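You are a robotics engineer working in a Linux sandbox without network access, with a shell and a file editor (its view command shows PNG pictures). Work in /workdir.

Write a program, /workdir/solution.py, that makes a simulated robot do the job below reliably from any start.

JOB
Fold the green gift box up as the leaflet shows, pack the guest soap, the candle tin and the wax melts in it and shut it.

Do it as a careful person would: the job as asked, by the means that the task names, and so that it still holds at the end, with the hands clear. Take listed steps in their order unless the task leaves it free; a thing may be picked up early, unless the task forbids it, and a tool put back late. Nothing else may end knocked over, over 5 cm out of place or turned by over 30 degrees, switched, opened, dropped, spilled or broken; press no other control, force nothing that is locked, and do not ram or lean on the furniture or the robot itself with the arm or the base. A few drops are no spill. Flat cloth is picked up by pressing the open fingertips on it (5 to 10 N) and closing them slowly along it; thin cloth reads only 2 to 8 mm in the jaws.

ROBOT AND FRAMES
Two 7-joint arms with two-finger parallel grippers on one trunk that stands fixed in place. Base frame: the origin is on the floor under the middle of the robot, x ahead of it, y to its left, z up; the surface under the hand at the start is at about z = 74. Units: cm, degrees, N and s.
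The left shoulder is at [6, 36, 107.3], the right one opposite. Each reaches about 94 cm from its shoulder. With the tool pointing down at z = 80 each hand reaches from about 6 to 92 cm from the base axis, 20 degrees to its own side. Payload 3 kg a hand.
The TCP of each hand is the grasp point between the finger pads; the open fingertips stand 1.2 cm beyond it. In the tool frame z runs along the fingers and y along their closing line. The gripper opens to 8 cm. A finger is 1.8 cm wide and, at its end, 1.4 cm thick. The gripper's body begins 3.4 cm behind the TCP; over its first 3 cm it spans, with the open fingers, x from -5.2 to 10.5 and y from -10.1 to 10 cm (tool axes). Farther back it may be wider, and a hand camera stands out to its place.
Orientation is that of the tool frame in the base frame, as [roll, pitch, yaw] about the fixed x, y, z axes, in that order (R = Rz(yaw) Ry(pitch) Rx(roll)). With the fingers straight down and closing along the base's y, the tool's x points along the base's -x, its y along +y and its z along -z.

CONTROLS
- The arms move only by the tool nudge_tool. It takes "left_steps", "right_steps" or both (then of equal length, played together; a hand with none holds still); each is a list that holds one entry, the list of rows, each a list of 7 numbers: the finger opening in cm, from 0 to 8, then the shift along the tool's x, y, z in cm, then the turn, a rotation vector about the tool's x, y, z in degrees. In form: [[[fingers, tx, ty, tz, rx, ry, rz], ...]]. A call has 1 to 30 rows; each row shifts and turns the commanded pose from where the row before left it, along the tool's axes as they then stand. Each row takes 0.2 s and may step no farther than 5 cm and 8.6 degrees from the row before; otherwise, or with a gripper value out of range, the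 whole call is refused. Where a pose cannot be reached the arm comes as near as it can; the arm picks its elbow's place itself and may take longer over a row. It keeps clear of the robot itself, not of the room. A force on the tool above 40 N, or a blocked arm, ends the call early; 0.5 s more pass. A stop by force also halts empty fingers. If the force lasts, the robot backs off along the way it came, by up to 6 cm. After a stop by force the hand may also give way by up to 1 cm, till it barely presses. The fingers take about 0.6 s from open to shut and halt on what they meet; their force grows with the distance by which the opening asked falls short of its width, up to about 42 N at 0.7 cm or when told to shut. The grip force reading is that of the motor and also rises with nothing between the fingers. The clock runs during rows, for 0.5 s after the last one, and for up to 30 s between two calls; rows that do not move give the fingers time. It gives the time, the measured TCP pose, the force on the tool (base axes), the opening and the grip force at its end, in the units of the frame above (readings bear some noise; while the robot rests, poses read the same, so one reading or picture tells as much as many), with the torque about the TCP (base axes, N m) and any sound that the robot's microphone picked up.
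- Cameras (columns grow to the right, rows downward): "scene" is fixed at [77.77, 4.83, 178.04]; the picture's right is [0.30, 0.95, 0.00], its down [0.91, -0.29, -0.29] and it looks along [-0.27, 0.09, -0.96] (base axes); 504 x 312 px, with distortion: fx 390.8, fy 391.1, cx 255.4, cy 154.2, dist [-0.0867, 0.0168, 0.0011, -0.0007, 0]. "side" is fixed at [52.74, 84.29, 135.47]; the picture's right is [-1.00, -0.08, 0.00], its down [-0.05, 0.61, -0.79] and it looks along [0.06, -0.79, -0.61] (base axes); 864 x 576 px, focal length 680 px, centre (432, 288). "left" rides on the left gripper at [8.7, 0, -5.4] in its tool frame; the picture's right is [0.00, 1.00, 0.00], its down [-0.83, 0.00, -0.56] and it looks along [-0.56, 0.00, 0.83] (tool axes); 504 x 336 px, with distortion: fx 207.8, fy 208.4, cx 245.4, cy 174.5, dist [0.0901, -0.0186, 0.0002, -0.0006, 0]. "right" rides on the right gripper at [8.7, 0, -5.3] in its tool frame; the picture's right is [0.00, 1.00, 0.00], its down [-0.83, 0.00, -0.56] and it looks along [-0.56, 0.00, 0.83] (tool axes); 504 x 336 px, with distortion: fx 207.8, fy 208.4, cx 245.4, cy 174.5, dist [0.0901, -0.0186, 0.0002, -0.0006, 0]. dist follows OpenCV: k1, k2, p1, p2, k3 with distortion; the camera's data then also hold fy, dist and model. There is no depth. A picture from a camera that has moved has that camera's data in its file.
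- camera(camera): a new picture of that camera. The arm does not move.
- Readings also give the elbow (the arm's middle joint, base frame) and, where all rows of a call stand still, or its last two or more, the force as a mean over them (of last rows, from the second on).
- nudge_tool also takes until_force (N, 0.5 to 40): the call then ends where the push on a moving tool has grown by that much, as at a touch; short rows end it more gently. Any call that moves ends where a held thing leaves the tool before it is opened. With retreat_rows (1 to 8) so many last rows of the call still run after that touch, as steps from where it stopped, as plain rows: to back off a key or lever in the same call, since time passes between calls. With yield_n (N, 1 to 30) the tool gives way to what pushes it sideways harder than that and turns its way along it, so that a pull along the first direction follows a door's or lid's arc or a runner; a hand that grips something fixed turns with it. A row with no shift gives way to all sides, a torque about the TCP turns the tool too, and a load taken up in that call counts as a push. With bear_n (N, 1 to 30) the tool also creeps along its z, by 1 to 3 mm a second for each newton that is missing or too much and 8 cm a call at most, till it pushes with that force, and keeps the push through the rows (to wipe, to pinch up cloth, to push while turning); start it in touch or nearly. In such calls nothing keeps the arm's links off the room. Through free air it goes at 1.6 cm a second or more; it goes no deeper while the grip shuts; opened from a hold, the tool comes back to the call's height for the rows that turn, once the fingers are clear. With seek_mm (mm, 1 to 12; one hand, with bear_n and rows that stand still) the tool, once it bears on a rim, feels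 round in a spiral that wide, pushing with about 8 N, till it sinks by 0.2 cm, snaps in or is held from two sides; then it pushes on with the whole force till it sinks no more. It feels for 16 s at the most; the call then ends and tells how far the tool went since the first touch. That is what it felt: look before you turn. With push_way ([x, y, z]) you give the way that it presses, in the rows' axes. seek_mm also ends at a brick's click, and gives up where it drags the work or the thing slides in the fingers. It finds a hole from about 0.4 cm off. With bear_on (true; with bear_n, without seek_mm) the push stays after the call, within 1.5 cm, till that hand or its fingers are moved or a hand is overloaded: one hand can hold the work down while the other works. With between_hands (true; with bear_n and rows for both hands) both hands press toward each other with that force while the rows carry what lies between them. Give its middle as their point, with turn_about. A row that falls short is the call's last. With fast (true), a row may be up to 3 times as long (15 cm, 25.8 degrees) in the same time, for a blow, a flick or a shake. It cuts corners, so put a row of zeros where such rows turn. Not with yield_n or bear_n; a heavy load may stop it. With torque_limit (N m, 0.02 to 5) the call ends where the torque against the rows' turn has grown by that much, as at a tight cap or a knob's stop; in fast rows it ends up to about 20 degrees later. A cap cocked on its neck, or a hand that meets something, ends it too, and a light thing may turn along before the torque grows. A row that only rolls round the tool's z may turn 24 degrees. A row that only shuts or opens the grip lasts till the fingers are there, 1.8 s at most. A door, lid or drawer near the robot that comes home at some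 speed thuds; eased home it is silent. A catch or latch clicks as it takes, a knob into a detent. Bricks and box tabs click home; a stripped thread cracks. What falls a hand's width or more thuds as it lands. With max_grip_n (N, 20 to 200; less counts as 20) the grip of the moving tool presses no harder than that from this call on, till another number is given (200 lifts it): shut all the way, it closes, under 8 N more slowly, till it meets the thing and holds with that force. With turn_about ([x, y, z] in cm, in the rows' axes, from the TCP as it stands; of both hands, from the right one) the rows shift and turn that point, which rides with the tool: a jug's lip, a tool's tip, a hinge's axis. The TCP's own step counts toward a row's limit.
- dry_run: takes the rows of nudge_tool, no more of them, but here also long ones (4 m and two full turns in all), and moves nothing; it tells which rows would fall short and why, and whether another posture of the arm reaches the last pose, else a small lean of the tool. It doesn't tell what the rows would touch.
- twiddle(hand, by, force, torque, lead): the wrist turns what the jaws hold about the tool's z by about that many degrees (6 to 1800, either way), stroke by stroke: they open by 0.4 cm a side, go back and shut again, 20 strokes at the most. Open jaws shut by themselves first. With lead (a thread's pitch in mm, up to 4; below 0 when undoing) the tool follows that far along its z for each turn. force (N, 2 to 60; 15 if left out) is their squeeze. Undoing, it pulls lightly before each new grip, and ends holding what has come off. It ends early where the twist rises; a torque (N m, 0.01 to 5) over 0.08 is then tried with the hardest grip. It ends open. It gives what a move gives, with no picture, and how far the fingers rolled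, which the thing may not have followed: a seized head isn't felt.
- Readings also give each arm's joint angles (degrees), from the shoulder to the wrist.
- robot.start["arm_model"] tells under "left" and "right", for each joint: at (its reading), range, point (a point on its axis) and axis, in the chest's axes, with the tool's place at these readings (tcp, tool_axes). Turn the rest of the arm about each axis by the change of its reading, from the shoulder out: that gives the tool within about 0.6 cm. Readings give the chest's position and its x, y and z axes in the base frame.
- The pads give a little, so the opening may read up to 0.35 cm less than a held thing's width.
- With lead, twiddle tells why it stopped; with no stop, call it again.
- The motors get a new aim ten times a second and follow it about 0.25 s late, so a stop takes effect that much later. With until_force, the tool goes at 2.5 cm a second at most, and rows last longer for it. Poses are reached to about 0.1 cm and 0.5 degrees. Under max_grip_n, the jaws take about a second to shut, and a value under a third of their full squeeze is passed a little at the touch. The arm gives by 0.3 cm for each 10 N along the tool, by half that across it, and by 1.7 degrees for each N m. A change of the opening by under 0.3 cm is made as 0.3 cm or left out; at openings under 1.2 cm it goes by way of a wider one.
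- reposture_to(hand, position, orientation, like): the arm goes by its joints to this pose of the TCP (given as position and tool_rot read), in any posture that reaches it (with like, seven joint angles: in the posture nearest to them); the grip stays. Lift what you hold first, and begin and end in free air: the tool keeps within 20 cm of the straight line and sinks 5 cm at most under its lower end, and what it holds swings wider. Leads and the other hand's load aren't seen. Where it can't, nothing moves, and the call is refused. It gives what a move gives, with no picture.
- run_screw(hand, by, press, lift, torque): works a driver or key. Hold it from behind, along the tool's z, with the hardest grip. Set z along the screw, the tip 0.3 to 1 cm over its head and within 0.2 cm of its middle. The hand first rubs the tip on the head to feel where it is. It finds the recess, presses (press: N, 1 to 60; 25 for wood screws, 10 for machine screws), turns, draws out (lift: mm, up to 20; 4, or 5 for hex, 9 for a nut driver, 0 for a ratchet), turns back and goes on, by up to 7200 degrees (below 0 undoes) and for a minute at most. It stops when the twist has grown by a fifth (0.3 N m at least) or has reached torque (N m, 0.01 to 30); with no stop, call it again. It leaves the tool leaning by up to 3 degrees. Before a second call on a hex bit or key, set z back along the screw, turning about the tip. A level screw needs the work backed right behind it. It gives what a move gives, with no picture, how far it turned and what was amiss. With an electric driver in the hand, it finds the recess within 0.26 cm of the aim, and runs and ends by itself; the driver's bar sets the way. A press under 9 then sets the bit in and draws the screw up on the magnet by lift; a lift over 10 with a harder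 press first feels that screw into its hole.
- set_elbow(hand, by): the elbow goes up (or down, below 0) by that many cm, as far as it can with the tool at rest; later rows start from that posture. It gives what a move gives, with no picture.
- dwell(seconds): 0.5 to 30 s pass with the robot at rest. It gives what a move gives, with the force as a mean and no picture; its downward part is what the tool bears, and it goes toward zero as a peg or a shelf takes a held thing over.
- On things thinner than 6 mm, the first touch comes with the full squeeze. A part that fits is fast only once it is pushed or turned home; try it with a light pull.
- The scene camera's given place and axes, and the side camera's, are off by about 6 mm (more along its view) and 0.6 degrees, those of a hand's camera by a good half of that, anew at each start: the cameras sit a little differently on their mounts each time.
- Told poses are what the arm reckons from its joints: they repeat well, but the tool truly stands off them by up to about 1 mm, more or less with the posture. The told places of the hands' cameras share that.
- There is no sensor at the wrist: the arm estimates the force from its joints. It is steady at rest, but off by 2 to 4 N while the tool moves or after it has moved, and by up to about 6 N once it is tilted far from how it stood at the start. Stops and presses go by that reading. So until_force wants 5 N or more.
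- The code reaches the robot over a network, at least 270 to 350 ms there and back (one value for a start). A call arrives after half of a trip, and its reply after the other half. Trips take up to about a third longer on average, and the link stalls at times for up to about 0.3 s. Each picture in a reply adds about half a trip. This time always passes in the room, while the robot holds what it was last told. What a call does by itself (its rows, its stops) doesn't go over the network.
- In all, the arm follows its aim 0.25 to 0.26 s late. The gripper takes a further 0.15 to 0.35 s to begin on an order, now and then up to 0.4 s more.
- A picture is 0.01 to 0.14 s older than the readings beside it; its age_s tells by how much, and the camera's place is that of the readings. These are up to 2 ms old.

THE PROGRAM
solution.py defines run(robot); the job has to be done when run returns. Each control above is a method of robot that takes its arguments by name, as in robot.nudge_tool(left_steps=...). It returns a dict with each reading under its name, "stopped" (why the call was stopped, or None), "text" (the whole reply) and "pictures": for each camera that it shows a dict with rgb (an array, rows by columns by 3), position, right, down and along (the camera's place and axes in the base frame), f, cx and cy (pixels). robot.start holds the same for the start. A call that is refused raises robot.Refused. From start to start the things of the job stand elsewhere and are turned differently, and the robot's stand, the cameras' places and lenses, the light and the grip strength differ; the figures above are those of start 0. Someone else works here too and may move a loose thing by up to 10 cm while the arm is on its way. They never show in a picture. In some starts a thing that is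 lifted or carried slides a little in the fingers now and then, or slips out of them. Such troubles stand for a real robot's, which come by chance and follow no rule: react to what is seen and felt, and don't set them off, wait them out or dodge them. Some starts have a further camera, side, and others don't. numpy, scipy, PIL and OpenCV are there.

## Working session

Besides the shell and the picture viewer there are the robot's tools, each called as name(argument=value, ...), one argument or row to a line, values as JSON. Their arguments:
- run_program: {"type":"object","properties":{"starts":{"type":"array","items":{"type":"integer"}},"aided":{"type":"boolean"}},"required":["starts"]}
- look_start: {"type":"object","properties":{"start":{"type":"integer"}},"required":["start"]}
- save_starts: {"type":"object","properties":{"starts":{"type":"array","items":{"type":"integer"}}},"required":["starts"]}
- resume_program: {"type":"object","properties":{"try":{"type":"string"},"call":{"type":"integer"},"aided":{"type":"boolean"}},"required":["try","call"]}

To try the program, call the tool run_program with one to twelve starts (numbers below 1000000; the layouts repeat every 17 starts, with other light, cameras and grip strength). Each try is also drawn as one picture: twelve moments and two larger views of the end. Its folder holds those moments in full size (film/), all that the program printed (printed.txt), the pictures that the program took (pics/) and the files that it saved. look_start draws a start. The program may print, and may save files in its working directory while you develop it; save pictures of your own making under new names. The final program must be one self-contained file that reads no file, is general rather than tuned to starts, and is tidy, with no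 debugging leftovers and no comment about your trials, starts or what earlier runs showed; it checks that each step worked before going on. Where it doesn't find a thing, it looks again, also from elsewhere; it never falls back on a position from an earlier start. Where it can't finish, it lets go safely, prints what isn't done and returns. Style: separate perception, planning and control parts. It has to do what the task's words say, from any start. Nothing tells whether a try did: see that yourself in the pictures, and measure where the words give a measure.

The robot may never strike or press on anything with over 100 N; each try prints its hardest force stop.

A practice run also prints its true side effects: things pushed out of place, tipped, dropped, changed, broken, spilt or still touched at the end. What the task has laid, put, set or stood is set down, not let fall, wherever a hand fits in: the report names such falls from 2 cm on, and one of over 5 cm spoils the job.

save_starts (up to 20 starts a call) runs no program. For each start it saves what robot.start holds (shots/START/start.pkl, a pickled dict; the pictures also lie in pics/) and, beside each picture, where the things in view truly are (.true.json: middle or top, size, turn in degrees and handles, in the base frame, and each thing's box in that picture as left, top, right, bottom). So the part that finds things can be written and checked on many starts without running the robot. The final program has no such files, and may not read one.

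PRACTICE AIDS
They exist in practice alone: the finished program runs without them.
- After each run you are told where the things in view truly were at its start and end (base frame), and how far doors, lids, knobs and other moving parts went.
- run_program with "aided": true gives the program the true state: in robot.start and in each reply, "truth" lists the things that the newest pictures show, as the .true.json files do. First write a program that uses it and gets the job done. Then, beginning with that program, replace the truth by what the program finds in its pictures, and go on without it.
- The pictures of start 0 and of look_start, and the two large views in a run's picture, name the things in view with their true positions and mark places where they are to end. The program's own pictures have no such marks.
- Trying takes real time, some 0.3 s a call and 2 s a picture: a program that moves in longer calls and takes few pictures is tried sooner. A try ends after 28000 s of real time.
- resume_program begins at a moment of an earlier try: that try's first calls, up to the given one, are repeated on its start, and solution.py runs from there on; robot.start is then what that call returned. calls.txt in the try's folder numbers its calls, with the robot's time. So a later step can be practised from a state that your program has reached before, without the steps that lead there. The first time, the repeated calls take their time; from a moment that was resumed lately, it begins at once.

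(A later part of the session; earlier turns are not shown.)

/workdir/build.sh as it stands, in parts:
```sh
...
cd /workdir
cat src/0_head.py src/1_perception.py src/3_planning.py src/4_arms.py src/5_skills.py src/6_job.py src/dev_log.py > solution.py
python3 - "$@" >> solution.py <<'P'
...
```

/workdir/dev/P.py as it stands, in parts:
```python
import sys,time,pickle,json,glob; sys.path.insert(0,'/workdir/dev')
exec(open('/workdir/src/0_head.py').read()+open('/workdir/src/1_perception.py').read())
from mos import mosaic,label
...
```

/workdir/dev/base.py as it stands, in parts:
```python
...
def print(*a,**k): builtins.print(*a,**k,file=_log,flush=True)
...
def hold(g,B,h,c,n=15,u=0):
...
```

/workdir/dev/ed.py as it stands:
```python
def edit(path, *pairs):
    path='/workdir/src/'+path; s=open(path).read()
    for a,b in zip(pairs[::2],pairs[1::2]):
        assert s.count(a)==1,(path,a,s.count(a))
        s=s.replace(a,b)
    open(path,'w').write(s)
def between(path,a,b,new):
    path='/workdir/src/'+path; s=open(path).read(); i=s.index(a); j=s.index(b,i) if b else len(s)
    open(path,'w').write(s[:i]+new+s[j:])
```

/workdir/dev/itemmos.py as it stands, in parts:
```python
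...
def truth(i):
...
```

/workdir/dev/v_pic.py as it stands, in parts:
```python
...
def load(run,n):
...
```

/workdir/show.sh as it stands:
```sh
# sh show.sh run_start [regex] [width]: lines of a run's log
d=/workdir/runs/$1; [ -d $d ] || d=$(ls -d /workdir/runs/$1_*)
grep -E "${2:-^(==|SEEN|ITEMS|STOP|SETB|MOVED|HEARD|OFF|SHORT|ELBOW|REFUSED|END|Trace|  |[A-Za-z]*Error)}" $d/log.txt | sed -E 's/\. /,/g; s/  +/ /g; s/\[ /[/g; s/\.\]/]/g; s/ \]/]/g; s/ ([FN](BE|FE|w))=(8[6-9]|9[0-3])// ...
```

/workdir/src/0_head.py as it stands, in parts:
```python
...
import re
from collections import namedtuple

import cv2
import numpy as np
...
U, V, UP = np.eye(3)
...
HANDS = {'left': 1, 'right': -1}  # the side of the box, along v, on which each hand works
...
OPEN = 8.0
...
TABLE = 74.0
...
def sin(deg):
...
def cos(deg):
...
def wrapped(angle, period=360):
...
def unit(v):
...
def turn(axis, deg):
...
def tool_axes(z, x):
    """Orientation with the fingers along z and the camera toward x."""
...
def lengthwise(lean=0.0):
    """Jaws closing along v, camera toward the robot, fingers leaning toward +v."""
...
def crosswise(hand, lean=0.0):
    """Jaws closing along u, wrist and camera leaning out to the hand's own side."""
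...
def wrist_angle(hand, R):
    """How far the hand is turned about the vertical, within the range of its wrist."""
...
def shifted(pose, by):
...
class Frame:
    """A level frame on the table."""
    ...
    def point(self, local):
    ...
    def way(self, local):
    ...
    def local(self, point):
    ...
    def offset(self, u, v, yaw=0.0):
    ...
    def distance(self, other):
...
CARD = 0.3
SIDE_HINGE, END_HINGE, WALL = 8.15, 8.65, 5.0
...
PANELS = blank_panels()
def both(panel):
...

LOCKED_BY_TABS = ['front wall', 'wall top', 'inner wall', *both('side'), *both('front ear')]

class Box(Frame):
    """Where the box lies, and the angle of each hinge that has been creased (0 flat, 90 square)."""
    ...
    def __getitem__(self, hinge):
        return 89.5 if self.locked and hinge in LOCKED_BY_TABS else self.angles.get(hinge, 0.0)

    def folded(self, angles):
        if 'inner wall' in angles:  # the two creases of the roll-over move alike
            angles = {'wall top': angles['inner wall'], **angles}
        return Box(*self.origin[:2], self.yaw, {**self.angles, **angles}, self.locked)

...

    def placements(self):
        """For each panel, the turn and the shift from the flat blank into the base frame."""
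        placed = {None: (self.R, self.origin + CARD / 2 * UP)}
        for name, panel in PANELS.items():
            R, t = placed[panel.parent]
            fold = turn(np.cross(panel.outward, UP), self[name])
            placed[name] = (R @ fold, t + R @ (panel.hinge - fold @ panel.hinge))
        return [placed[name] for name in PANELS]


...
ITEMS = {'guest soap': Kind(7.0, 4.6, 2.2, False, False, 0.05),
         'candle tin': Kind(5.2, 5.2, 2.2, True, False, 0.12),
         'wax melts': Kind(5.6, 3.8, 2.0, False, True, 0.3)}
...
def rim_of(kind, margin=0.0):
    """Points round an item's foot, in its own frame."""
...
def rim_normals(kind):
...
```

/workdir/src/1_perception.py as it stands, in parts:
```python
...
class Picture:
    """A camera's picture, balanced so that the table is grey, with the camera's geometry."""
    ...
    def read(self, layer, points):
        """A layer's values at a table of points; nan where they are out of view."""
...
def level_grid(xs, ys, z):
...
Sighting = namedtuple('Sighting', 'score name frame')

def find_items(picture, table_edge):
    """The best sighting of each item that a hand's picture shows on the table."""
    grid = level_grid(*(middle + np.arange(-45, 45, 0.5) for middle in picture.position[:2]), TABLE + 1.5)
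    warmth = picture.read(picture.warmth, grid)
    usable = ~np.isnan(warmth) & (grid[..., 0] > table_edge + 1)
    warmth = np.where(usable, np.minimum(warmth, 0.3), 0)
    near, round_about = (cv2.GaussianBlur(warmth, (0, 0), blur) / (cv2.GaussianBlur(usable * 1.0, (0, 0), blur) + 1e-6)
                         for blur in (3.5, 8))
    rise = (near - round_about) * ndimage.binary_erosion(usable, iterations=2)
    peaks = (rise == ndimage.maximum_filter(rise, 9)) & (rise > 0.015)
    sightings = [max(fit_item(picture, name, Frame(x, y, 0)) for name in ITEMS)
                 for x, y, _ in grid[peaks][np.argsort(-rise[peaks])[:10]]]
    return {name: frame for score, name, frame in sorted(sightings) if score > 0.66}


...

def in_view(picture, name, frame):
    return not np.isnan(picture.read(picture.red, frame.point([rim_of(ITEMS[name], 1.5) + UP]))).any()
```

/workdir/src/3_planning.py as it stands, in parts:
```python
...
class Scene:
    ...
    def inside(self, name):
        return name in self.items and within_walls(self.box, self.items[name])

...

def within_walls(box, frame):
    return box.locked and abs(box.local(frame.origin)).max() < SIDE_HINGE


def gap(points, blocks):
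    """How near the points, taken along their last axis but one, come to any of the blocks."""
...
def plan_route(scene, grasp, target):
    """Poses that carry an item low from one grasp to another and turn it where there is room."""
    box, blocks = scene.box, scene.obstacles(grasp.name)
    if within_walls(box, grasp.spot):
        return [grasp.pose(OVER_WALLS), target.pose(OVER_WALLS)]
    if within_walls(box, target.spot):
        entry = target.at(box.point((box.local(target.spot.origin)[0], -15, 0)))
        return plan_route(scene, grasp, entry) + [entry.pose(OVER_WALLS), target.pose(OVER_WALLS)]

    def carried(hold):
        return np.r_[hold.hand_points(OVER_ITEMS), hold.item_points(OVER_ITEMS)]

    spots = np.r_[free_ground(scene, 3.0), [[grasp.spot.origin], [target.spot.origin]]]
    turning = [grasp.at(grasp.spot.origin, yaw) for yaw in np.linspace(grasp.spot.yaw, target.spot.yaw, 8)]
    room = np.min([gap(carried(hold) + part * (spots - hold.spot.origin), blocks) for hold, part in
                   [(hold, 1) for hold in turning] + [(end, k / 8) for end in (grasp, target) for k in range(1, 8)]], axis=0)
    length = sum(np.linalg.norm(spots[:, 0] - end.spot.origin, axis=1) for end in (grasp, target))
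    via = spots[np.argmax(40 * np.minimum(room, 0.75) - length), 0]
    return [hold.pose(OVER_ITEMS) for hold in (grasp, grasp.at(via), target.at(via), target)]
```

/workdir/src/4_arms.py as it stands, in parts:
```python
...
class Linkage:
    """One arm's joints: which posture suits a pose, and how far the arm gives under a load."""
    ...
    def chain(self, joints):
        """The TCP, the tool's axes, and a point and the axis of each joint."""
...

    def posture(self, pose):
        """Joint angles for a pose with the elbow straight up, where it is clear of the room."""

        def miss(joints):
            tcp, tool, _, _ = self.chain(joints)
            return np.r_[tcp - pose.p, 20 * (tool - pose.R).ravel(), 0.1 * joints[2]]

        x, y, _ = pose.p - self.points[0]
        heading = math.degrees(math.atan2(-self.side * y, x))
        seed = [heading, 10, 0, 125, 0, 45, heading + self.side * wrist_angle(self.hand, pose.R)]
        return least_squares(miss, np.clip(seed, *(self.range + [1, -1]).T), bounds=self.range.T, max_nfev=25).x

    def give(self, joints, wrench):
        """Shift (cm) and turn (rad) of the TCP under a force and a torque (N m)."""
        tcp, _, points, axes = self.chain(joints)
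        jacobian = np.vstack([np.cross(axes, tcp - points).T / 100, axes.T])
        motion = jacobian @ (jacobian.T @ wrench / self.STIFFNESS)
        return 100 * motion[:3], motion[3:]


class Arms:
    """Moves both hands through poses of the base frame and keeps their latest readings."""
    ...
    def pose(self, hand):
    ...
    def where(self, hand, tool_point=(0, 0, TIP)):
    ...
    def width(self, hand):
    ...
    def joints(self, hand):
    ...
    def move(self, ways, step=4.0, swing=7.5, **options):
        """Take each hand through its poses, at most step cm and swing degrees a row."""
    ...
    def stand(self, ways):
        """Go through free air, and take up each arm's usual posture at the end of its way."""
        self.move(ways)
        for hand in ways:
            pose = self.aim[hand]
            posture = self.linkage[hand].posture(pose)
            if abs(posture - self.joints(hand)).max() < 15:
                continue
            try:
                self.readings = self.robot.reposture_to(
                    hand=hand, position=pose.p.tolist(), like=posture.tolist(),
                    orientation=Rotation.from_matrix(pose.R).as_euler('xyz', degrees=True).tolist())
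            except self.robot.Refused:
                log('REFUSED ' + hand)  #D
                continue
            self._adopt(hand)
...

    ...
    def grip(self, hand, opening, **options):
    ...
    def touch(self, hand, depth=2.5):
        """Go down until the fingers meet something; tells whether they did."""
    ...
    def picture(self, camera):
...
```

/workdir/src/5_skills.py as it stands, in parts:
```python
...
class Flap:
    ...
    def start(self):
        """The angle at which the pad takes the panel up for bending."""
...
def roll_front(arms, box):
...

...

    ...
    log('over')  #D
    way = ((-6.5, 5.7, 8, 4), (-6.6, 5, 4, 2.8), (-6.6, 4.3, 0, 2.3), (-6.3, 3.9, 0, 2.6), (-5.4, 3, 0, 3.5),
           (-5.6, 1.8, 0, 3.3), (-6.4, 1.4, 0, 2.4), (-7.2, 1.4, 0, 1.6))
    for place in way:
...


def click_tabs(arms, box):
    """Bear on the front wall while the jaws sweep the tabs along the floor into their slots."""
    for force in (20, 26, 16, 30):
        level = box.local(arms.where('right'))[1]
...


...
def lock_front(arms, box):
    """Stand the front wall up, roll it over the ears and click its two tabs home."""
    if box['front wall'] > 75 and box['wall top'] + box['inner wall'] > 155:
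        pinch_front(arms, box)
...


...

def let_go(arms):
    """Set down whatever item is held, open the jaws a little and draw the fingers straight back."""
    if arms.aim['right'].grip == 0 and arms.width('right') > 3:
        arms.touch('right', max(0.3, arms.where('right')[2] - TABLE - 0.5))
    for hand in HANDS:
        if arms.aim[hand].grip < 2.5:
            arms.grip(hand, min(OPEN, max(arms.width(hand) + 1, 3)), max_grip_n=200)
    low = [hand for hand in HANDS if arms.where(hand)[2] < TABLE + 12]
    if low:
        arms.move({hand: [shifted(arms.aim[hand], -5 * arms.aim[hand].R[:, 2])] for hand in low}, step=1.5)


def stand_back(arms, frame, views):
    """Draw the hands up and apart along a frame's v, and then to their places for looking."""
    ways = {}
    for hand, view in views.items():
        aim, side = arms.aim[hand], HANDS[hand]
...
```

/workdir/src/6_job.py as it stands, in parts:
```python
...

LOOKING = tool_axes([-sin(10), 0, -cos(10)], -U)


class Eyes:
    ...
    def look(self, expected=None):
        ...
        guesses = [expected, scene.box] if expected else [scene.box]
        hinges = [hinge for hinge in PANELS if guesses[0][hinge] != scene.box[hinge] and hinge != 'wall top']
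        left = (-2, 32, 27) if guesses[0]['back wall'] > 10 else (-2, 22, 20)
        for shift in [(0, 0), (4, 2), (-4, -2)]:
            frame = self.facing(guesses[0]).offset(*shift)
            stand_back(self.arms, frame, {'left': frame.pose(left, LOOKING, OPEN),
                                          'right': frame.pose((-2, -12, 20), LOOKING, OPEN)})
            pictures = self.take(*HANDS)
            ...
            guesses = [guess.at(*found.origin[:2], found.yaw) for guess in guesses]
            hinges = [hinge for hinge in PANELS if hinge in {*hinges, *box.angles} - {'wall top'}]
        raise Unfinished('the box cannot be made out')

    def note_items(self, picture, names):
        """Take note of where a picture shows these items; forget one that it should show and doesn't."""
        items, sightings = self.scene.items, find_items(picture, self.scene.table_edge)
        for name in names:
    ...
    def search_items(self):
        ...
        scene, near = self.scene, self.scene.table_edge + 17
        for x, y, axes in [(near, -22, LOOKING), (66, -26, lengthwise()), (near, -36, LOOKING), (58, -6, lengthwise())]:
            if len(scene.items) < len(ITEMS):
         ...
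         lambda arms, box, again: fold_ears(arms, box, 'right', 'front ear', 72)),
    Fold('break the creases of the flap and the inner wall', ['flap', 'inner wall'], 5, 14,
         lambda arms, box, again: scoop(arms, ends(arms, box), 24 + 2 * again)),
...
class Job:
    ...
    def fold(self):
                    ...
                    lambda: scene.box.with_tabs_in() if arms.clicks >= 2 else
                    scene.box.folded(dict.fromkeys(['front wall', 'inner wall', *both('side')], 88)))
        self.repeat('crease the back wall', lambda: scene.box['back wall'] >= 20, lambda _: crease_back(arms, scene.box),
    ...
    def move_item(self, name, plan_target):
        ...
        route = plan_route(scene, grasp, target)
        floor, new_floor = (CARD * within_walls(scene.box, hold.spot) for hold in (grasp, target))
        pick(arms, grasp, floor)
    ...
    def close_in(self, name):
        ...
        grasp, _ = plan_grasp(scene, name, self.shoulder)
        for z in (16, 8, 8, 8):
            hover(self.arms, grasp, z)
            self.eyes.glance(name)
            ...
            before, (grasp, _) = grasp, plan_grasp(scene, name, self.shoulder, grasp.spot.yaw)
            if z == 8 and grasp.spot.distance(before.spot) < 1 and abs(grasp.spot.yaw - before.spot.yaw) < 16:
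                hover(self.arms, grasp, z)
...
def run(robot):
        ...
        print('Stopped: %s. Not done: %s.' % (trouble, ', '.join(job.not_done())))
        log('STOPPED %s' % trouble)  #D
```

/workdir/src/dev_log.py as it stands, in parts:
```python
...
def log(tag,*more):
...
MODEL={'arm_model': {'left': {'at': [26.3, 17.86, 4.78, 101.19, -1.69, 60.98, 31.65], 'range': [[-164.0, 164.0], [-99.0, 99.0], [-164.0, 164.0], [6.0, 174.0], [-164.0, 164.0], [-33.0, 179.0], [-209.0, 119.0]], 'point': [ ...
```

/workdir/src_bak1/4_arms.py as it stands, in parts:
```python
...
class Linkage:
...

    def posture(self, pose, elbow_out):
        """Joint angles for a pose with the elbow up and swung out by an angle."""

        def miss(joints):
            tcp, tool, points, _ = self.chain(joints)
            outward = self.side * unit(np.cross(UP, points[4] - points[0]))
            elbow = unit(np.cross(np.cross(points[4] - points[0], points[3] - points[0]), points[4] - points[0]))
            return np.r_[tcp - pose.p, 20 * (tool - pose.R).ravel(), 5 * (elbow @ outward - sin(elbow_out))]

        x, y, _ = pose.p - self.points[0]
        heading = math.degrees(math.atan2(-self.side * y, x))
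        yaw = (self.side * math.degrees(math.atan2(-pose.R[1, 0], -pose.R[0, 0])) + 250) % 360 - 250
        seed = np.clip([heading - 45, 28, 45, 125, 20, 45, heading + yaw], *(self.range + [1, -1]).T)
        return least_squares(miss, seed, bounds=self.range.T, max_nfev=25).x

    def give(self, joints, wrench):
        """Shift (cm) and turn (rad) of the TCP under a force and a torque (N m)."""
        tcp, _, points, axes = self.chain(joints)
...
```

View /workdir/v/a.png

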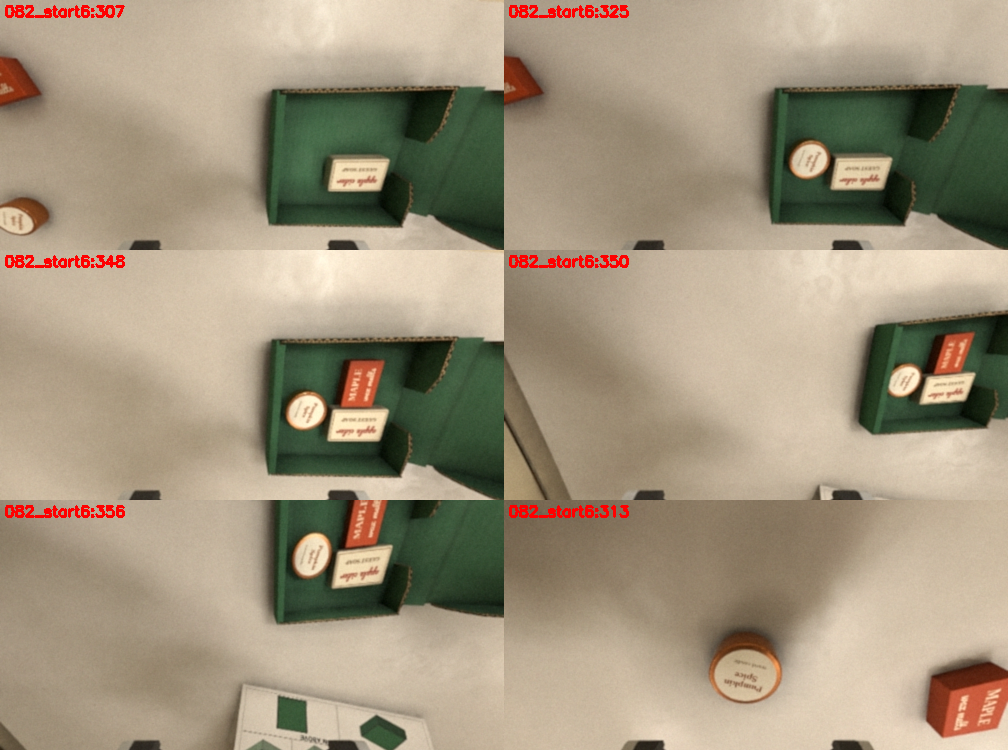

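```bash
cd /workdir/dev; cat > e6.py <<'E'
from ed import *
edit('0_head.py',
"""    def placements(self):
""","""    def surrounds(self, frame):
        return self.locked and abs(self.local(frame.origin)).max() < SIDE_HINGE

    def floor_under(self, frame):
        return CARD * self.surrounds(frame)

    def placements(self):
""")
between('1_perception.py','def find_items(','def in_view(','''def warm_spots(picture, table_edge):
    """The places on the table that are warmer in colour than the ground round them."""
    grid = level_grid(*(middle + np.arange(-45, 45, 0.5) for middle in picture.position[:2]), TABLE + 1.5)
    warmth = picture.read(picture.warmth, grid)
    usable = ~np.isnan(warmth) & (grid[..., 0] > table_edge + 1)
    warmth = np.where(usable, np.minimum(warmth, 0.3), 0)
    near, round_about = (cv2.GaussianBlur(warmth, (0, 0), blur) / (cv2.GaussianBlur(usable * 1.0, (0, 0), blur) + 1e-6)
                         for blur in (3.5, 8))
    rise = (near - round_about) * ndimage.binary_erosion(usable, iterations=2)
    peaks = (rise == ndimage.maximum_filter(rise, 9)) & (rise > 0.015)
    return [Frame(x, y, 0) for x, y, _ in grid[peaks][np.argsort(-rise[peaks])[:10]]]


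def find_items(picture, table_edge, box, known):
    """Where a hand's picture shows each item; it takes less to confirm a known place than to find a new one."""
    spots = warm_spots(picture, table_edge) + list(known.values())
    if box.locked:
        spots += [box.offset(u, v) for u in (-4, 0, 4) for v in (-4, 0, 4)]

    def sighting(name, spot):
        score, frame = fit_item(picture, name, spot, box.floor_under(spot))
        return Sighting(score + 0.2 * (name in known and frame.distance(known[name]) < 1.5), name, frame)

    sightings = [max((sighting(name, spot) for name in ITEMS), key=lambda s: s.score) for spot in spots]
    return {name: frame for score, name, frame in sorted(sightings, key=lambda s: s.score) if score > 0.66}


def fit_item(picture, name, frame, floor):
    """How well, and where near a frame, an item's outline follows a step from its warm colour to the ground's."""
    kind = ITEMS[name]
    for span, step, turns in ((2.4, 0.4, range(0, 180, 10)), (0.4, 0.1, range(-6, 7, 2))):
        shifts = level_grid(*[np.arange(-span, span + step / 2, step)] * 2, floor).reshape(-1, 1, 3)
        options = []
        for by in [0] if kind.round else turns:
            turned = frame.offset(0, 0, by)
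            rim, out = turned.point(rim_of(kind)), turned.way(rim_normals(kind))
            rim[:, 2] += kind.height * (np.sum((picture.position - rim) * out, axis=1) < 0)
            inside, outside = (picture.read(picture.warmth, rim + way * (0.15 + step / 2) * out + shifts) for way in (-1, 1))
            clear = ~(outside > 0.45)  # of the other items
            steps = np.nan_to_num(inside - outside) * clear
            scores = np.tanh(steps / kind.contrast).sum(axis=1) / np.maximum(clear.sum(axis=1), 0.75 * len(rim))
            merits = scores + np.minimum(steps, 0.3).mean(axis=1)
            best = np.argmax(merits)
            options.append((merits[best], scores[best], by, shifts[best, 0]))
        _, score, by, shift = max(options, key=lambda option: option[0])
        frame = Frame(*(frame.origin + shift)[:2], frame.yaw + by)
    top = frame.point([part * rim_of(kind) + (floor + kind.height) * UP for part in (0.3, 0.5, 0.7)])
    red = np.mean(np.nan_to_num(picture.read(picture.red, top)))
    return score * ((red > 0.25) == kind.red), frame


''')
edit('3_planning.py',
"within_walls(self.box, self.items[name])","self.box.surrounds(self.items[name])",
'''def within_walls(box, frame):
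    return box.locked and abs(box.local(frame.origin)).max() < SIDE_HINGE


''','',
"within_walls(box, grasp.spot)","box.surrounds(grasp.spot)",
"within_walls(box, target.spot)","box.surrounds(target.spot)")
edit('6_job.py',
"items, sightings = self.scene.items, find_items(picture, self.scene.table_edge)",
"items = self.scene.items\n        sightings = find_items(picture, self.scene.table_edge, self.scene.box, items)",
"floor, new_floor = (CARD * within_walls(scene.box, hold.spot) for hold in (grasp, target))",
"floor, new_floor = (scene.box.floor_under(hold.spot) for hold in (grasp, target))")
E
python3 e6.py
cat > t_items.py <<'E'
from P import *
import collections
EDGE=[36,35,30,40,31,35,35,41,45,45,40,39,31,30,35,45,45]
def cases(pats):
    for pat in pats:
        if pat=='start':
            for i in range(37):
                s=pickle.load(open(f'/workdir/shots/{i}/start.pkl','rb')); yield f's{i}',Picture('right',s['pictures']['right']),{**truth((i+17)%34),**truth(i)},EDGE[i%17]
        else:
            for f in sorted(glob.glob(f'/workdir/runs/{pat}/pic*.pkl')):
                d=pickle.load(open(f,'rb')); run=f.split('/')[3]
                if d['camera']=='right' and d['truth']: yield run+':'+f.split('pic')[-1][:-4],Picture('right',d['data']),d['truth'],EDGE[int(run.split('start')[1])%17]
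R=collections.defaultdict(list); t0=time.time(); n=0
K=sys.argv[1]=='known'
for tag,p,th,edge in cases(sys.argv[2:]):
    b=th.get('green gift box',{'centre':[60,0],'yaw':0}); box=Box(*b['centre'][:2],b['yaw'],{},th.get('front wall',{}).get('now',0)>87)
    T={n:Frame(*th[n]['centre'][:2],th[n]['yaw']) for n in ITEMS if n in th}
    got=find_items(p,edge,box,T if K else {}); n+=1
    for name in T:
        if name in got:
            f=got[name]; e=f.distance(T[name]); ey=0 if ITEMS[name].round else abs(wrapped(f.yaw-T[name].yaw,180)); sc=fit_item(p,name,f,box.floor_under(f))[0]
            R[name,box.surrounds(f)].append((e,ey,sc))
            if e>1 or ey>8: print('BAD',tag,name,'%.1f %.0f %.2f'%(e,ey,sc),f.origin[:2])
        elif in_view(p,name,T[name]): print('MISS',tag,name,[round(float(fit_item(p,k,T[name],box.floor_under(T[name]))[0]),2) for k in ITEMS])
for k,v in sorted(R.items()): v=np.array(v); print(k,len(v),np.median(v,0),np.percentile(v,90,axis=0),'low score',np.percentile(v[:,2],[0,10]))
print((time.time()-t0)/n)
E
(python3 t_items.py none start '08*' > /tmp/a.txt &  python3 t_items.py known start '08*' > /tmp/b.txt; wait); cat /tmp/a.txt; echo; cat /tmp/b.txt
```

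```text
BAD s5 candle tin 1.0 0 0.85 [ 73.02 -13.85]
MISS s25 guest soap [0.62, 0.25, 0.0]
BAD s26 candle tin 1.2 0 0.89 [ 71.59 -17.68]
BAD s35 guest soap 1.0 8 0.67 [ 43.32 -16.17]
MISS 082_start6:328 candle tin [0.55, 0.65, 0.0]
MISS 082_start6:350 candle tin [0.55, 0.65, 0.0]
MISS 082_start6:399 candle tin [0.67, 0.66, 0.0]
MISS 082_start6:411 candle tin [0.56, 0.64, 0.0]
MISS 082_start6:423 candle tin [0.59, 0.65, 0.0]
MISS 082_start6:435 candle tin [0.54, 0.65, 0.0]
MISS 082_start6:447 candle tin [0.58, 0.65, 0.0]
BAD 082_start8:247 guest soap 52.4 86 0.66 [55.88 14.67]
BAD 082_start8:258 guest soap 52.5 86 0.66 [55.95 14.77]
('candle tin', False) 97 [0.42 0.   0.95] [0.62 0.   1.  ] low score [0.66 0.81]
('candle tin', np.True_) 23 [0.28 0.   0.98] [0.36 0.   1.  ] low score [0.66 0.72]
('guest soap', False) 95 [0.29 0.   0.89] [0.72 2.   0.96] low score [0.66 0.74]
('guest soap', np.True_) 31 [0.16 1.   0.95] [0.21 1.   0.99] low score [0.82 0.87]
('wax melts', False) 115 [0.47 0.   0.98] [0.67 2.   0.99] low score [0.66 0.81]
('wax melts', np.True_) 28 [0.28 0.   0.97] [0.41 4.   0.99] low score [0.68 0.69]
0.3862582787428752

BAD s1 wax melts 0.3 60 0.64 [ 74.74 -28.1 ]
BAD s5 candle tin 1.0 0 0.85 [ 73.02 -13.85]
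BAD s26 candle tin 1.3 0 0.89 [ 71.6 -17.6]
BAD s35 guest soap 1.0 8 0.67 [ 43.3 -16.2]
('candle tin', False) 120 [0.41 0.   0.93] [0.58 0.   1.  ] low score [0.47 0.53]
('candle tin', np.True_) 30 [0.29 0.   0.98] [0.5 0.  1. ] low score [0.64 0.65]
('guest soap', False) 113 [0.32 0.   0.87] [0.72 2.   0.95] low score [0.48 0.61]
('guest soap', np.True_) 31 [0.16 1.   0.95] [0.22 2.   0.99] low score [0.86 0.88]
('wax melts', False) 123 [0.42 0.   0.97] [0.64 2.   0.99] low score [0.56 0.75]
('wax melts', np.True_) 28 [0.28 0.   0.97] [0.4  4.   0.99] low score [0.68 0.7 ]
0.4934249467188769
```

```bash
cd /workdir/dev; cat > e7.py <<'E'
from ed import *
edit('1_perception.py',
"""        return Sighting(score + 0.2 * (name in known and frame.distance(known[name]) < 1.5), name, frame)
""","""        away = frame.distance(known[name]) if name in known else 5
        if away < 1.5:
            return Sighting(score + 0.2, name, frame if score > 0.66 else known[name])
        return Sighting(score - 0.15 * (away > 13), name, frame)
""")
between('4_arms.py','    def posture(','    def give(','''    def posture(self, pose, elbow_out):
        """Joint angles for a pose with the elbow up and swung outward by an angle."""

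        def miss(joints):
            tcp, tool, points, _ = self.chain(joints)
            wrist, elbow = points[4] - points[0], points[3] - points[0]
            outward = self.side * unit(np.cross(UP, wrist))
            swing = unit(np.cross(np.cross(wrist, elbow), wrist)) @ outward
            return np.r_[tcp - pose.p, 20 * (tool - pose.R).ravel(), 5 * (swing - sin(elbow_out))]

        x, y, _ = pose.p - self.points[0]
        heading = math.degrees(math.atan2(-self.side * y, x))
        seed = [heading - 2 * elbow_out, 10 + abs(elbow_out), 2 * elbow_out, 125, elbow_out, 45,
                heading + self.side * wrist_angle(self.hand, pose.R)]
        return least_squares(miss, np.clip(seed, *(self.range + [1, -1]).T), bounds=self.range.T, max_nfev=25).x

''')
E
python3 e7.py; cat S.py; cat > t_post.py <<'E'
from S import *
exec(open('/workdir/src/dev_log.py').read().split('\nMODEL=')[-1].join(['MODEL=','']))
for X in map(float,sys.argv[1:]):
  b=Frame(X,6,0); print(X)
  for tag,h,at,R in [('look','left',(6,22,20),tool_axes([-sin(20),0,-cos(20)],-U)),('wing','left',(8,25.6,0),crosswise('left',24)),('side','left',(9,0,0),crosswise('left',24)),('ear','left',(-8,8,3),crosswise('left',22)),('flap','left',(0,31,2),lengthwise(-22)),('behind','left',(0,37,5),crosswise('left',32)),('cradle','left',(0,6,5),crosswise('left',25)@turn(UP,-90)),
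     ('look','right',(6,-12,20),tool_axes([-sin(20),0,-cos(20)],-U)),('wing','right',(-8,21,0),crosswise('right',24)),('side','right',(-9,-4,0),crosswise('right',24)),('ear','right',(-10,-12,3),crosswise('right',22)),('roll','right',(0,-15,3),lengthwise(22)),('front','right',(0,-14,8),crosswise('right',38))]:
    L=Linkage(MODEL,h); p=b.pose(at,R,8); o=''
    for sw in (-20,0,20):
        q=L.posture(p,sw); t,_,pts,_=L.chain(q); o+='%-34s y%3.0f %s|'%(str(q.round().astype(int).tolist()).replace(' ',''),pts[3][1],'!'if np.linalg.norm(t-p.p)>.1 else ' ')
    print('  %-6s'%tag,h[0],o)
E
python3 t_post.py 41.5 50 60
```

```text
from P import *
exec(''.join(open('/workdir/src/%s.py'%f).read() for f in ('3_planning','4_arms','5_skills','6_job')))
41.5
  look   l [97,19,-90,134,22,69,-8]           y 24  |[8,0,1,135,4,65,7]                 y 35  |[-79,19,90,134,-16,67,23]          y 45  |
  wing   l [42,33,-38,138,80,44,-154]         y 25  |[3,26,0,140,63,27,-147]            y 35  |[-40,32,37,144,23,13,-119]         y 47  |
  side   l [66,39,-32,125,88,37,-129]         y 15  |[35,33,0,126,73,20,-125]           y 22  |[0,38,32,132,33,5,-99]             y 32  |
  ear    l [101,24,-56,157,105,34,-142]       y 18  |[42,13,0,155,103,17,-149]          y 26  |[-14,25,53,151,110,-2,-166]        y 34  |
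  flap   l [49,26,-50,152,79,42,-72]          y 26  |[-3,16,0,154,63,25,-64]            y 37  |[-64,25,49,159,12,11,-28]          y 50  |
  behind l [37,24,-56,148,67,56,-166]         y 31  |[-20,13,0,150,50,41,-156]          y 41  |[-83,24,56,154,18,29,-134]         y 52  |
  cradle l [88,25,-53,147,93,38,-46]          y 18  |[35,15,0,147,83,20,-45]            y 27  |[-21,25,53,151,57,3,-29]           y 36  |
  look   r [87,23,-59,118,30,72,12]           y-20  |[32,12,0,119,11,66,26]             y-28  |[-24,23,60,119,-9,66,41]           y-36  |
  wing   r [91,52,-25,100,78,24,-82]          y -6  |[70,48,0,103,52,10,-70]            y -9  |[38,53,24,105,-37,7,-4]            y-15  |
  side   r [97,34,-36,138,111,29,-128]        y-12  |[38,35,0,143,-56,-23,4]            y-21  |[15,37,31,150,-3,-18,-49]          y-25  |
  ear    r [107,26,-50,151,108,31,-132]       y-16  |[55,17,0,149,108,13,-142]          y-22  |[5,29,44,139,139,-5,-188]          y-29  |
  roll   r [85,29,-44,143,94,34,-42]          y-16  |[40,21,0,143,84,17,-41]            y-24  |[-8,28,45,148,51,-1,-20]           y-33  |
  front  r [93,23,-59,147,101,49,-141]        y-19  |[34,12,0,146,94,31,-144]           y-28  |[-25,23,59,147,84,13,-143]         y-37  |
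50.0
  look   l [62,23,-58,117,22,73,-8]           y 25  |[8,13,0,117,3,69,7]                y 34  |[-46,23,58,117,-16,71,21]          y 43  |
  wing   l [33,39,-32,123,72,46,-145]         y 26  |[2,33,0,126,52,31,-135]            y 35  |[-34,39,32,129,13,21,-110]         y 46  |
  side   l [54,45,-28,112,77,40,-122]         y 16  |[28,40,0,114,57,25,-114]           y 23  |[-1,45,28,118,15,14,-86]           y 33  |
  ear    l [81,27,-47,146,93,36,-138]         y 18  |[33,19,0,146,82,18,-137]           y 26  |[-18,27,47,151,50,1,-115]          y 36  |
  flap   l [38,31,-41,138,72,44,-63]          y 27  |[-4,23,0,141,52,28,-53]            y 37  |[-52,30,41,144,7,17,-21]           y 50  |
  behind l [27,29,-44,135,65,58,-158]         y 32  |[-17,21,0,137,47,44,-148]          y 42  |[-65,29,44,139,18,33,-128]         y 52  |
  cradle l [70,30,-43,134,83,41,-41]          y 18  |[28,22,0,136,67,24,-35]            y 27  |[-19,30,43,141,27,9,-7]            y 37  |
  look   r [63,31,-41,100,28,78,11]           y-19  |[28,24,0,101,10,73,24]             y-26  |[-8,31,42,101,-10,73,37]           y-34  |
  wing   r [81,56,-24,91,71,29,-81]           y -6  |[61,52,0,94,43,17,-68]             y-10  |[37,56,23,97,-15,12,-28]           y-15  |
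  side   r [83,37,-33,130,99,32,-125]         y-12  |[51,32,0,129,90,15,-127]           y-18  |[17,37,33,132,69,-2,-118]          y-24  |
  ear    r [88,29,-43,142,96,33,-129]         y-16  |[45,21,0,142,86,15,-129]           y-22  |[-1,29,44,146,57,-2,-111]          y-31  |
  roll   r [69,34,-38,131,83,37,-37]          y-16  |[32,27,0,132,65,20,-30]            y-25  |[-11,33,37,138,12,6,8]             y-35  |
  front  r [72,28,-46,134,92,51,-137]         y-19  |[27,20,0,134,81,34,-136]           y-28  |[-19,28,47,137,62,17,-127]         y-37  |
60.0
  look   l [36,35,-36,92,20,81,-6]            y 26  |[7,29,0,92,2,78,6]                 y 33  |[-23,35,36,92,-16,80,18]           y 40  |
  wing   l [24,48,-27,103,63,51,-134]         y 28  |[0,43,0,105,41,39,-124]            y 36  |[-26,48,27,108,8,31,-104]          y 45  |
  side   l [42,55,-24,91,65,45,-112]          y 18  |[23,51,0,93,42,34,-102]            y 25  |[1,54,24,96,8,27,-83]              y 32  |
  ear    l [63,33,-38,131,80,39,-131]         y 18  |[25,26,0,133,62,23,-123]           y 27  |[-18,33,38,138,12,9,-88]           y 38  |
  flap   l [27,38,-33,120,64,48,-53]          y 28  |[-5,32,0,123,42,34,-41]            y 38  |[-40,38,33,125,4,26,-16]           y 49  |
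  behind l [17,37,-34,116,62,62,-149]         y 33  |[-15,31,0,118,43,49,-139]          y 42  |[-49,37,34,121,16,40,-122]         y 51  |
  cradle l [53,38,-34,117,73,44,-34]          y 19  |[21,32,0,119,52,30,-25]            y 27  |[-14,37,34,123,14,19,0]            y 37  |
  look   r [43,45,-29,72,26,88,13]            y-20  |[24,41,0,73,8,84,22]               y-25  |[5,45,29,73,-10,85,32]             y-30  |
  wing   r [69,64,-22,75,61,35,-76]           y -8  |[53,61,0,77,34,26,-65]             y-11  |[35,63,22,79,-5,22,-43]            y-15  |
  side   r [69,43,-29,117,85,35,-118]         y-13  |[41,38,0,118,68,19,-113]           y-19  |[9,43,29,124,19,5,-80]             y-28  |
  ear    r [70,35,-36,128,82,36,-123]         y-16  |[35,28,0,130,65,20,-116]           y-23  |[-7,35,36,136,9,6,-76]             y-34  |
  roll   r [54,41,-31,114,71,41,-29]          y-17  |[25,35,0,116,49,27,-19]            y-25  |[-8,41,31,120,5,18,10]             y-35  |
  front  r [54,36,-35,117,84,53,-130]         y-19  |[22,30,0,118,68,38,-126]           y-28  |[-12,36,36,120,44,24,-114]         y-36  |
```

```bash
cd /workdir/dev; cat > e8.py <<'E'
from ed import *
between('4_arms.py','    def posture(','    def give(','''    def posture(self, pose):
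        """Joint angles for a pose with the elbow up and a little inward: there it is clear of the
        room, and the wrist stays bent when the hand leans out."""

        def miss(joints):
            tcp, tool, points, _ = self.chain(joints)
            wrist, elbow = points[4] - points[0], points[3] - points[0]
            inward = unit(np.cross(np.cross(wrist, elbow), wrist)) @ unit(np.cross(wrist, UP)) * self.side
            return np.r_[tcp - pose.p, 20 * (tool - pose.R).ravel(), 5 * (inward - sin(17))]

        x, y, _ = pose.p - self.points[0]
        heading = math.degrees(math.atan2(-self.side * y, x))
        seed = [heading + 35, 25, -35, 125, 30, 45, heading + self.side * wrist_angle(self.hand, pose.R)]
        return least_squares(miss, np.clip(seed, *(self.range + [1, -1]).T), bounds=self.range.T, max_nfev=25).x

    def alike(self, joints, others):
        """Whether two postures have the elbow in much the same place and the wrist bent the same way."""
        elbows = [self.chain(angles)[2][3] for angles in (joints, others)]
        return np.linalg.norm(elbows[0] - elbows[1]) < 4 and abs(joints[4] - others[4]) < 60

''')
edit('4_arms.py',"if abs(posture - self.joints(hand)).max() < 15:","if self.linkage[hand].alike(posture, self.joints(hand)):")
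edit('5_skills.py',
"""    way = ((-6.5, 5.7, 8, 4), (-6.6, 5, 4, 2.8), (-6.6, 4.3, 0, 2.3), (-6.3, 3.9, 0, 2.6), (-5.4, 3, 0, 3.5),
""","""    way = ((-6.5, 5.7, 12, 4.6), (-6.6, 5, 12, 3.6), (-6.6, 4.3, 6, 2.5), (-6.3, 3.9, 0, 2.7), (-5.4, 3, 0, 3.5),
""",
"for force in (20, 26, 16, 30):","for force in (16, 20, 26, 12, 30):")
edit('6_job.py',
"""LOOKING = tool_axes([-sin(10), 0, -cos(10)], -U)

""","""def looking(tilt):
    \"\"\"Fingers tilted toward the robot, so that the camera looks more nearly straight down.\"\"\"
    return tool_axes([-sin(tilt), 0, -cos(tilt)], -U)

""",
"""        left = (-2, 32, 27) if guesses[0]['back wall'] > 10 else (-2, 22, 20)
""","""        u, axes = (6, looking(20)) if guesses[0].angles else (-2, looking(10))
        left = (u, 32, 27) if guesses[0]['back wall'] > 10 else (u, 22, 20)
""",
"""{'left': frame.pose(left, LOOKING, OPEN),
                                          'right': frame.pose((-2, -12, 20), LOOKING, OPEN)})""",
"""{'left': frame.pose(left, axes, OPEN),
                                          'right': frame.pose((u, -12, 20), axes, OPEN)})""",
"[(near, -22, LOOKING), (66, -26, lengthwise()), (near, -36, LOOKING), (58, -6, lengthwise())]",
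"[(near, -22, looking(10)), (66, -26, looking(0)), (near, -36, looking(10)), (58, -12, looking(0))]",
"""        for z in (16, 8, 8, 8):
""","""        for last, z in zip((0, 16, 8, 8, 8), (16, 8, 8, 8, 8)):
""",
"if z == 8 and grasp.spot","if z == last and grasp.spot")
E
python3 e8.py; sed -i 's/for sw in (-20,0,20):/for sw in (0,):/; s/posture(p,sw)/posture(p)/' t_post.py; python3 t_post.py 41.5 60 | cut -c1-60; cat t_box.py
```

```text
41.5
  look   l [98,16,-89,134,20,68,-6]           y 26  |
  wing   l [37,31,-33,138,78,41,-153]         y 26  |
  side   l [62,37,-28,125,86,34,-129]         y 16  |
  ear    l [96,21,-52,157,105,32,-143]        y 19  |
  flap   l [45,23,-46,152,77,40,-72]          y 28  |
  behind l [33,22,-51,148,65,54,-165]         y 32  |
  cradle l [83,23,-48,147,92,36,-46]          y 19  |
  look   r [83,21,-55,118,27,71,14]           y-21  |
  wing   r [88,51,-21,100,75,22,-82]          y -7  |
  side   r [92,32,-32,138,111,27,-130]        y-13  |
  ear    r [102,24,-45,151,108,28,-133]       y-17  |
  roll   r [80,27,-40,143,93,32,-42]          y-17  |
  front  r [88,21,-55,147,100,46,-142]        y-20  |
60.0
  look   l [33,33,-32,92,18,80,-4]            y 27  |
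  wing   l [21,47,-23,103,60,49,-133]         y 29  |
  side   l [40,54,-21,91,62,43,-111]          y 19  |
  ear    l [58,31,-33,131,78,36,-130]         y 19  |
  flap   l [24,37,-29,121,61,46,-52]          y 30  |
  behind l [13,36,-30,117,59,60,-148]         y 35  |
  cradle l [49,36,-30,117,70,42,-33]          y 20  |
  look   r [41,44,-25,72,23,87,14]            y-21  |
  wing   r [67,63,-19,75,57,34,-75]           y -8  |
  side   r [65,42,-25,117,83,33,-118]         y-13  |
  ear    r [66,33,-32,128,80,34,-123]         y-17  |
  roll   r [50,40,-27,114,68,39,-28]          y-19  |
  front  r [50,35,-31,117,82,51,-130]         y-21  |
from P import *
S=[s for r in ('075','076','077') for s in pickle.load(open(f'/workdir/runs/{r}_start6/shots.pkl','rb'))]
mounts={h:np.zeros(6) for h in HANDS}
fl=[s for s in S if s['tag'] in('flat','flat2')]
pics=[Picture(c,s['pics'][c]) for s in fl for c in HANDS]; T=tbox(fl[0]['truth'])
t0=time.time(); b=fit_box(Box(T.origin[0]+1,T.origin[1]-1,T.yaw+2),pics,(2,1,.5,.3),mounts); print(mounts,b.origin-T.origin,b.yaw-T.yaw,np.mean(agreement(b,pics)),time.time()-t0)
ims=[draw(b,p) for p in pics[:2]]
NEW={'wings':both('wing'),'sides':both('side'),'back ears':both('back ear'),'ears':both('front ear'),'ends scooped':['inner wall','flap'],'front':['front wall','inner wall'],'tabs':['front wall','inner wall'],'open':['back wall','flap'],'shut':['back wall','lid','flap']}
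for s in S:
    if s['tag'] not in NEW and s['tag']!='packed': continue
    t0=time.time(); T=tbox(s['truth']); pics=[Picture(c,s['pics'][c],mounts[c]) for c in HANDS]
    new=NEW.get(s['tag'],[]); b=b.folded({k:T[k]+8 for k in new}|({'wall top':T['wall top']} if 'inner wall' in new else {}))
    b=find_box(b,pics,11,range(-15,16,5),1.5); b=fit_box(b,pics,(1.5,.8))
    for k in new: b=scan_hinge(b,pics,k)
    b=fit_box(b,pics,(.6,.3))
    print(s['tag'],(b.origin-T.origin)[:2],'%.1f %.2f'%(b.yaw-T.yaw,np.mean(agreement(b,pics))),'%.1fs'%(time.time()-t0)); print('    ',' '.join(''.join(w[0] for w in k.split()).upper()+'=%.0f/%.0f'%(v,T[k]) for k,v in sorted(b.angles.items())))
    if s['tag'] in('front','packed'): ims+=[draw(b,p) for p in pics]
mosaic(ims,2)
```

```bash
cd /workdir; sh show.sh 082_start8 '^(==|SEEN|STOP|SETB|MOVED|HEARD|SHORT|ELBOW|REFUSED|END|Trace|  |[A-Za-z]*Error)' | tail -22; sh show.sh 082_start13 '^(==|SEEN|STOP|SETB|MOVED|HEARD|SHORT|ELBOW|REFUSED|END|Trace|  |[A-Za-z]*Error)' | tail -22
```

```text
== find the items and clear them out of the way 2 #258 t=550
SHORT right hand out of reach, approached as far as the arm can: row 7 (row 7: the arm would meet the other arm; short by 1.3 cm and 1.0 degrees) #259
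SETBACK right hand out of reach, approached as far as the arm can: row 7 (row 7: the arm would meet the othe l[-2.23 22, 20,] F[-1, 0,-0] g8.0 r[-4.69 0.68 29.03] F[-1,-1
SEEN 0.93 [63.2 6.5] 4.5 FS=75 F=20 IW=3 NS=75 Nw=99 WT=13 err [0,-0] 0.5 IW=-16 WT=13 #263
== find the items and clear them out of the way 3 #263 t=558
SEEN 0.92 [63.19 6.5] 4.5 FS=75 F=20 IW=2 NS=74 Nw=99 WT=14 err [-0.01 0,] 0.5 IW=-17 WT=14 #269
SEEN 0.92 [63.3 6.55] 4.5 FS=75 F=20 FW=41 IW=3 NS=75 Nw=99 WT=14 err [0, 0.05] 0.5 IW=-18 WT=13 #280
== lock the front wall 0 #280 t=593
STOP stopped in row 4 (right hand): the force on the tool passed its limit at 42 N (the readings are from after the stop); #294
SETBACK stopped in row 4 (right hand): the force on the tool passed its limit at 42 N (the readings are from l[0.06 8.36 4.8] F[-2, 0, 6] g5.4 r[0.09 -6.95 5.14] F[-5,-3,
SEEN 0.86 [62.74 11.66] 3.2 FFE=79 FS=73 F=17 FW=47 IW=62 NBE=94 NFE=80 NS=80 Nw=99 WT=48 err [-0.26 0.06] -0.8 FFE=-9 FW=-4 IW=34 NFE=-10 WT=19 #299
== lock the front wall 1 #299 t=634
STOP stopped in row 4 (right hand): the force on the tool passed its limit at 42 N (the readings are from after the stop); #313
SETBACK stopped in row 4 (right hand): the force on the tool passed its limit at 42 N (the readings are from l[0.18 8.57 4.77] F[-2,0, 6] g5.4 r[-0.39 -6.98 5.13] F[-1,-1
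SEEN 0.91 [63.04 13.45] 3.3 FFE=84 FS=77 F=17 FW=48 IW=51 NFE=82 NS=77 Nw=98 WT=47 err [-0.06 0.05] 0.3 FFE=-5 IW=23 NFE=-7 WT=16 #318
== lock the front wall 2 #318 t=675
STOP stopped in row 3 (right hand): the force on the tool passed its limit at 52 N (the readings are from after the stop); #331
SETBACK stopped in row 3 (right hand): the force on the tool passed its limit at 52 N (the readings are from l[0.09 8.55 4.72] F[-3, 1, 6] g5.3 r[-0.02 -7.53 5.25] F[0,-1
MOVED green gift box [-0.2 3, 0.1] #332
SEEN 0.92 [62.98 16.51] 3.1 FFE=83 FS=77 F=20 FW=51 IW=30 NFE=82 NS=77 Nw=99 WT=29 err [-0.02 0.01] 0.1 FFE=-6 NFE=-8 #336
STOPPED could not lock the front wall l[-2.23 18.96 19.95] F[-2, 2, 0] g8.0 r[-2.11 -15.08 19.82] F[-1,-1,-3] g8.0 FW=52 IW=28 Nw=99 WT=31 [63.0, 16.5] 3.0 0 #336
END t=714 real=685 l[-2.23 18.96 19.95] F[-2, 2, 0] g8.0 r[-2.11 -15.08 19.82] F[-1,-1,-3] g8.0 FW=52 IW=28 Nw=99 WT=31 [63.0, 16.5] 3.0 0 #336
== measure how the cameras sit 0 #0 t=0
SEEN 0.93 [46.24 9.95] -6.8 err [-0.16 -0.05] 0.2 #5
SEEN 0.98 [46.38 10.01] -6.9 err [-0.02 0.01] 0.1 #12
== bring the blank within reach 0 #12 t=19
== find the items and clear them out of the way 0 #12 t=19
SEEN 0.98 [46.4 10.01] -6.9 err [0, 0.01] 0.1 #33
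SEEN 0.98 [41.5 6.18] -4.3 err [0, -0.02] -0.3 #42
== break the creases of the wings 0 #42 t=76
SEEN 0.97 [42, 6.05] -3.3 Fw=19 Nw=16 err [-0.1 0.05] 0.7 #64
== stand the wings up 0 #64 t=120
SEEN 0.89 [42.6 5.95] -1.8 Nw=84 err [-0.1 0.05] 0.2 Nw=-7 #85
== stand the wings up 1 #85 t=173
SEEN 0.94 [42.92 5.89] -0.7 Nw=80 err [-0.08 -0.01] 0.3 Nw=-17 #100
== stand the wings up 2 #100 t=210
SEEN 0.96 [43.26 5.87] -0.1 Nw=100 err [-0.04 0.07] -0.1 #117
== break the creases of the sides 0 #117 t=249
SHORT left hand out of reach, approached as far as the arm can: row 8 (row 8: joint 6, 7 at its end (1 is at the shoulder); short by 0.5 cm and 1.0 degrees) #134
SETBACK left hand out of reach, approached as far as the arm can: row 8 (row 8: joint 6, 7 at its end (1 is l[10.6 -0.34 4.5] F[-2,-2,-1] g8.0 r[-9.44 -3.28 5.8] F[0,-1,-
SHORT left hand out of reach, approached as far as the arm can: row 3 (row 3: joint 6, 7 at its end (1 is at the shoulder); short by 0.7 cm and 1.0 degrees) #135
STOPPED left hand out of reach, approached as far as the arm can: row 3 (row 3: joint 6, 7 at its end (1 is at the shoulder); short by 0.7 cm and 1.0 degrees) l[10.17 0.9
END t=282 real=264 l[10.17 0.94 7.26] F[-2,-1,-0] g8.0 r[-9.2 -4.72 9.21] F[1,-1,-1] g8.0 FS=13 NS=20 [42.8, 5.6] 0.0 0 #135
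```

```bash
cd /workdir/dev; cat > e9.py <<'E'
from ed import *
edit('0_head.py',
"""        return 89.5 if self.locked and hinge in LOCKED_BY_TABS else self.angles.get(hinge, 0.0)
""","""        hinge = 'inner wall' if hinge == 'wall top' else hinge  # the two creases of the roll-over move alike
        return 89.5 if self.locked and hinge in LOCKED_BY_TABS else self.angles.get(hinge, 0.0)
""",
"""        if 'inner wall' in angles:  # the two creases of the roll-over move alike
            angles = {'wall top': angles['inner wall'], **angles}
""","",
"['front wall', 'wall top', 'inner wall', *both('side')","['front wall', 'inner wall', *both('side')")
edit('5_skills.py',"box['wall top'] + box['inner wall'] > 155","box['inner wall'] > 77")
edit('6_job.py',
"[hinge for hinge in PANELS if guesses[0][hinge] != scene.box[hinge] and hinge != 'wall top']",
"[hinge for hinge in PANELS if hinge in guesses[0].angles and guesses[0][hinge] != scene.box[hinge]]",
"[hinge for hinge in PANELS if hinge in {*hinges, *box.angles} - {'wall top'}]","[hinge for hinge in PANELS if hinge in guesses[0].angles]",
"['flap', 'inner wall'], 5, 14,","['flap', 'inner wall'], 4.5, 14,")
between('5_skills.py','def let_go(','def stand_back(','''def let_go(arms):
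    """Set down whatever item is held, open the jaws a little and draw the fingers straight back."""
    if arms.aim['right'].grip == 0 and arms.width('right') > 3:
        with suppress(Setback):
            arms.touch('right', max(0.3, arms.where('right')[2] - TABLE - 0.5))
    for hand in HANDS:
        with suppress(Setback):
            if arms.aim[hand].grip < 2.5:
                arms.grip(hand, min(OPEN, max(arms.width(hand) + 1, 3)), max_grip_n=200)
    for hand in reversed(HANDS):
        with suppress(Setback):
            if arms.where(hand)[2] < TABLE + 12:
                arms.move({hand: [shifted(arms.aim[hand], -5 * arms.aim[hand].R[:, 2])]}, step=1.5)


''')
edit('0_head.py',"from collections import namedtuple\n","from collections import namedtuple\nfrom contextlib import suppress\n")
edit('6_job.py',"""        log('STOPPED %s' % trouble)  #D
""","""        log('STOPPED %s' % trouble)  #D
        let_go(job.arms)
""")
E
python3 e9.py; cd ..; sh build.sh
```

```text
(no output)
```

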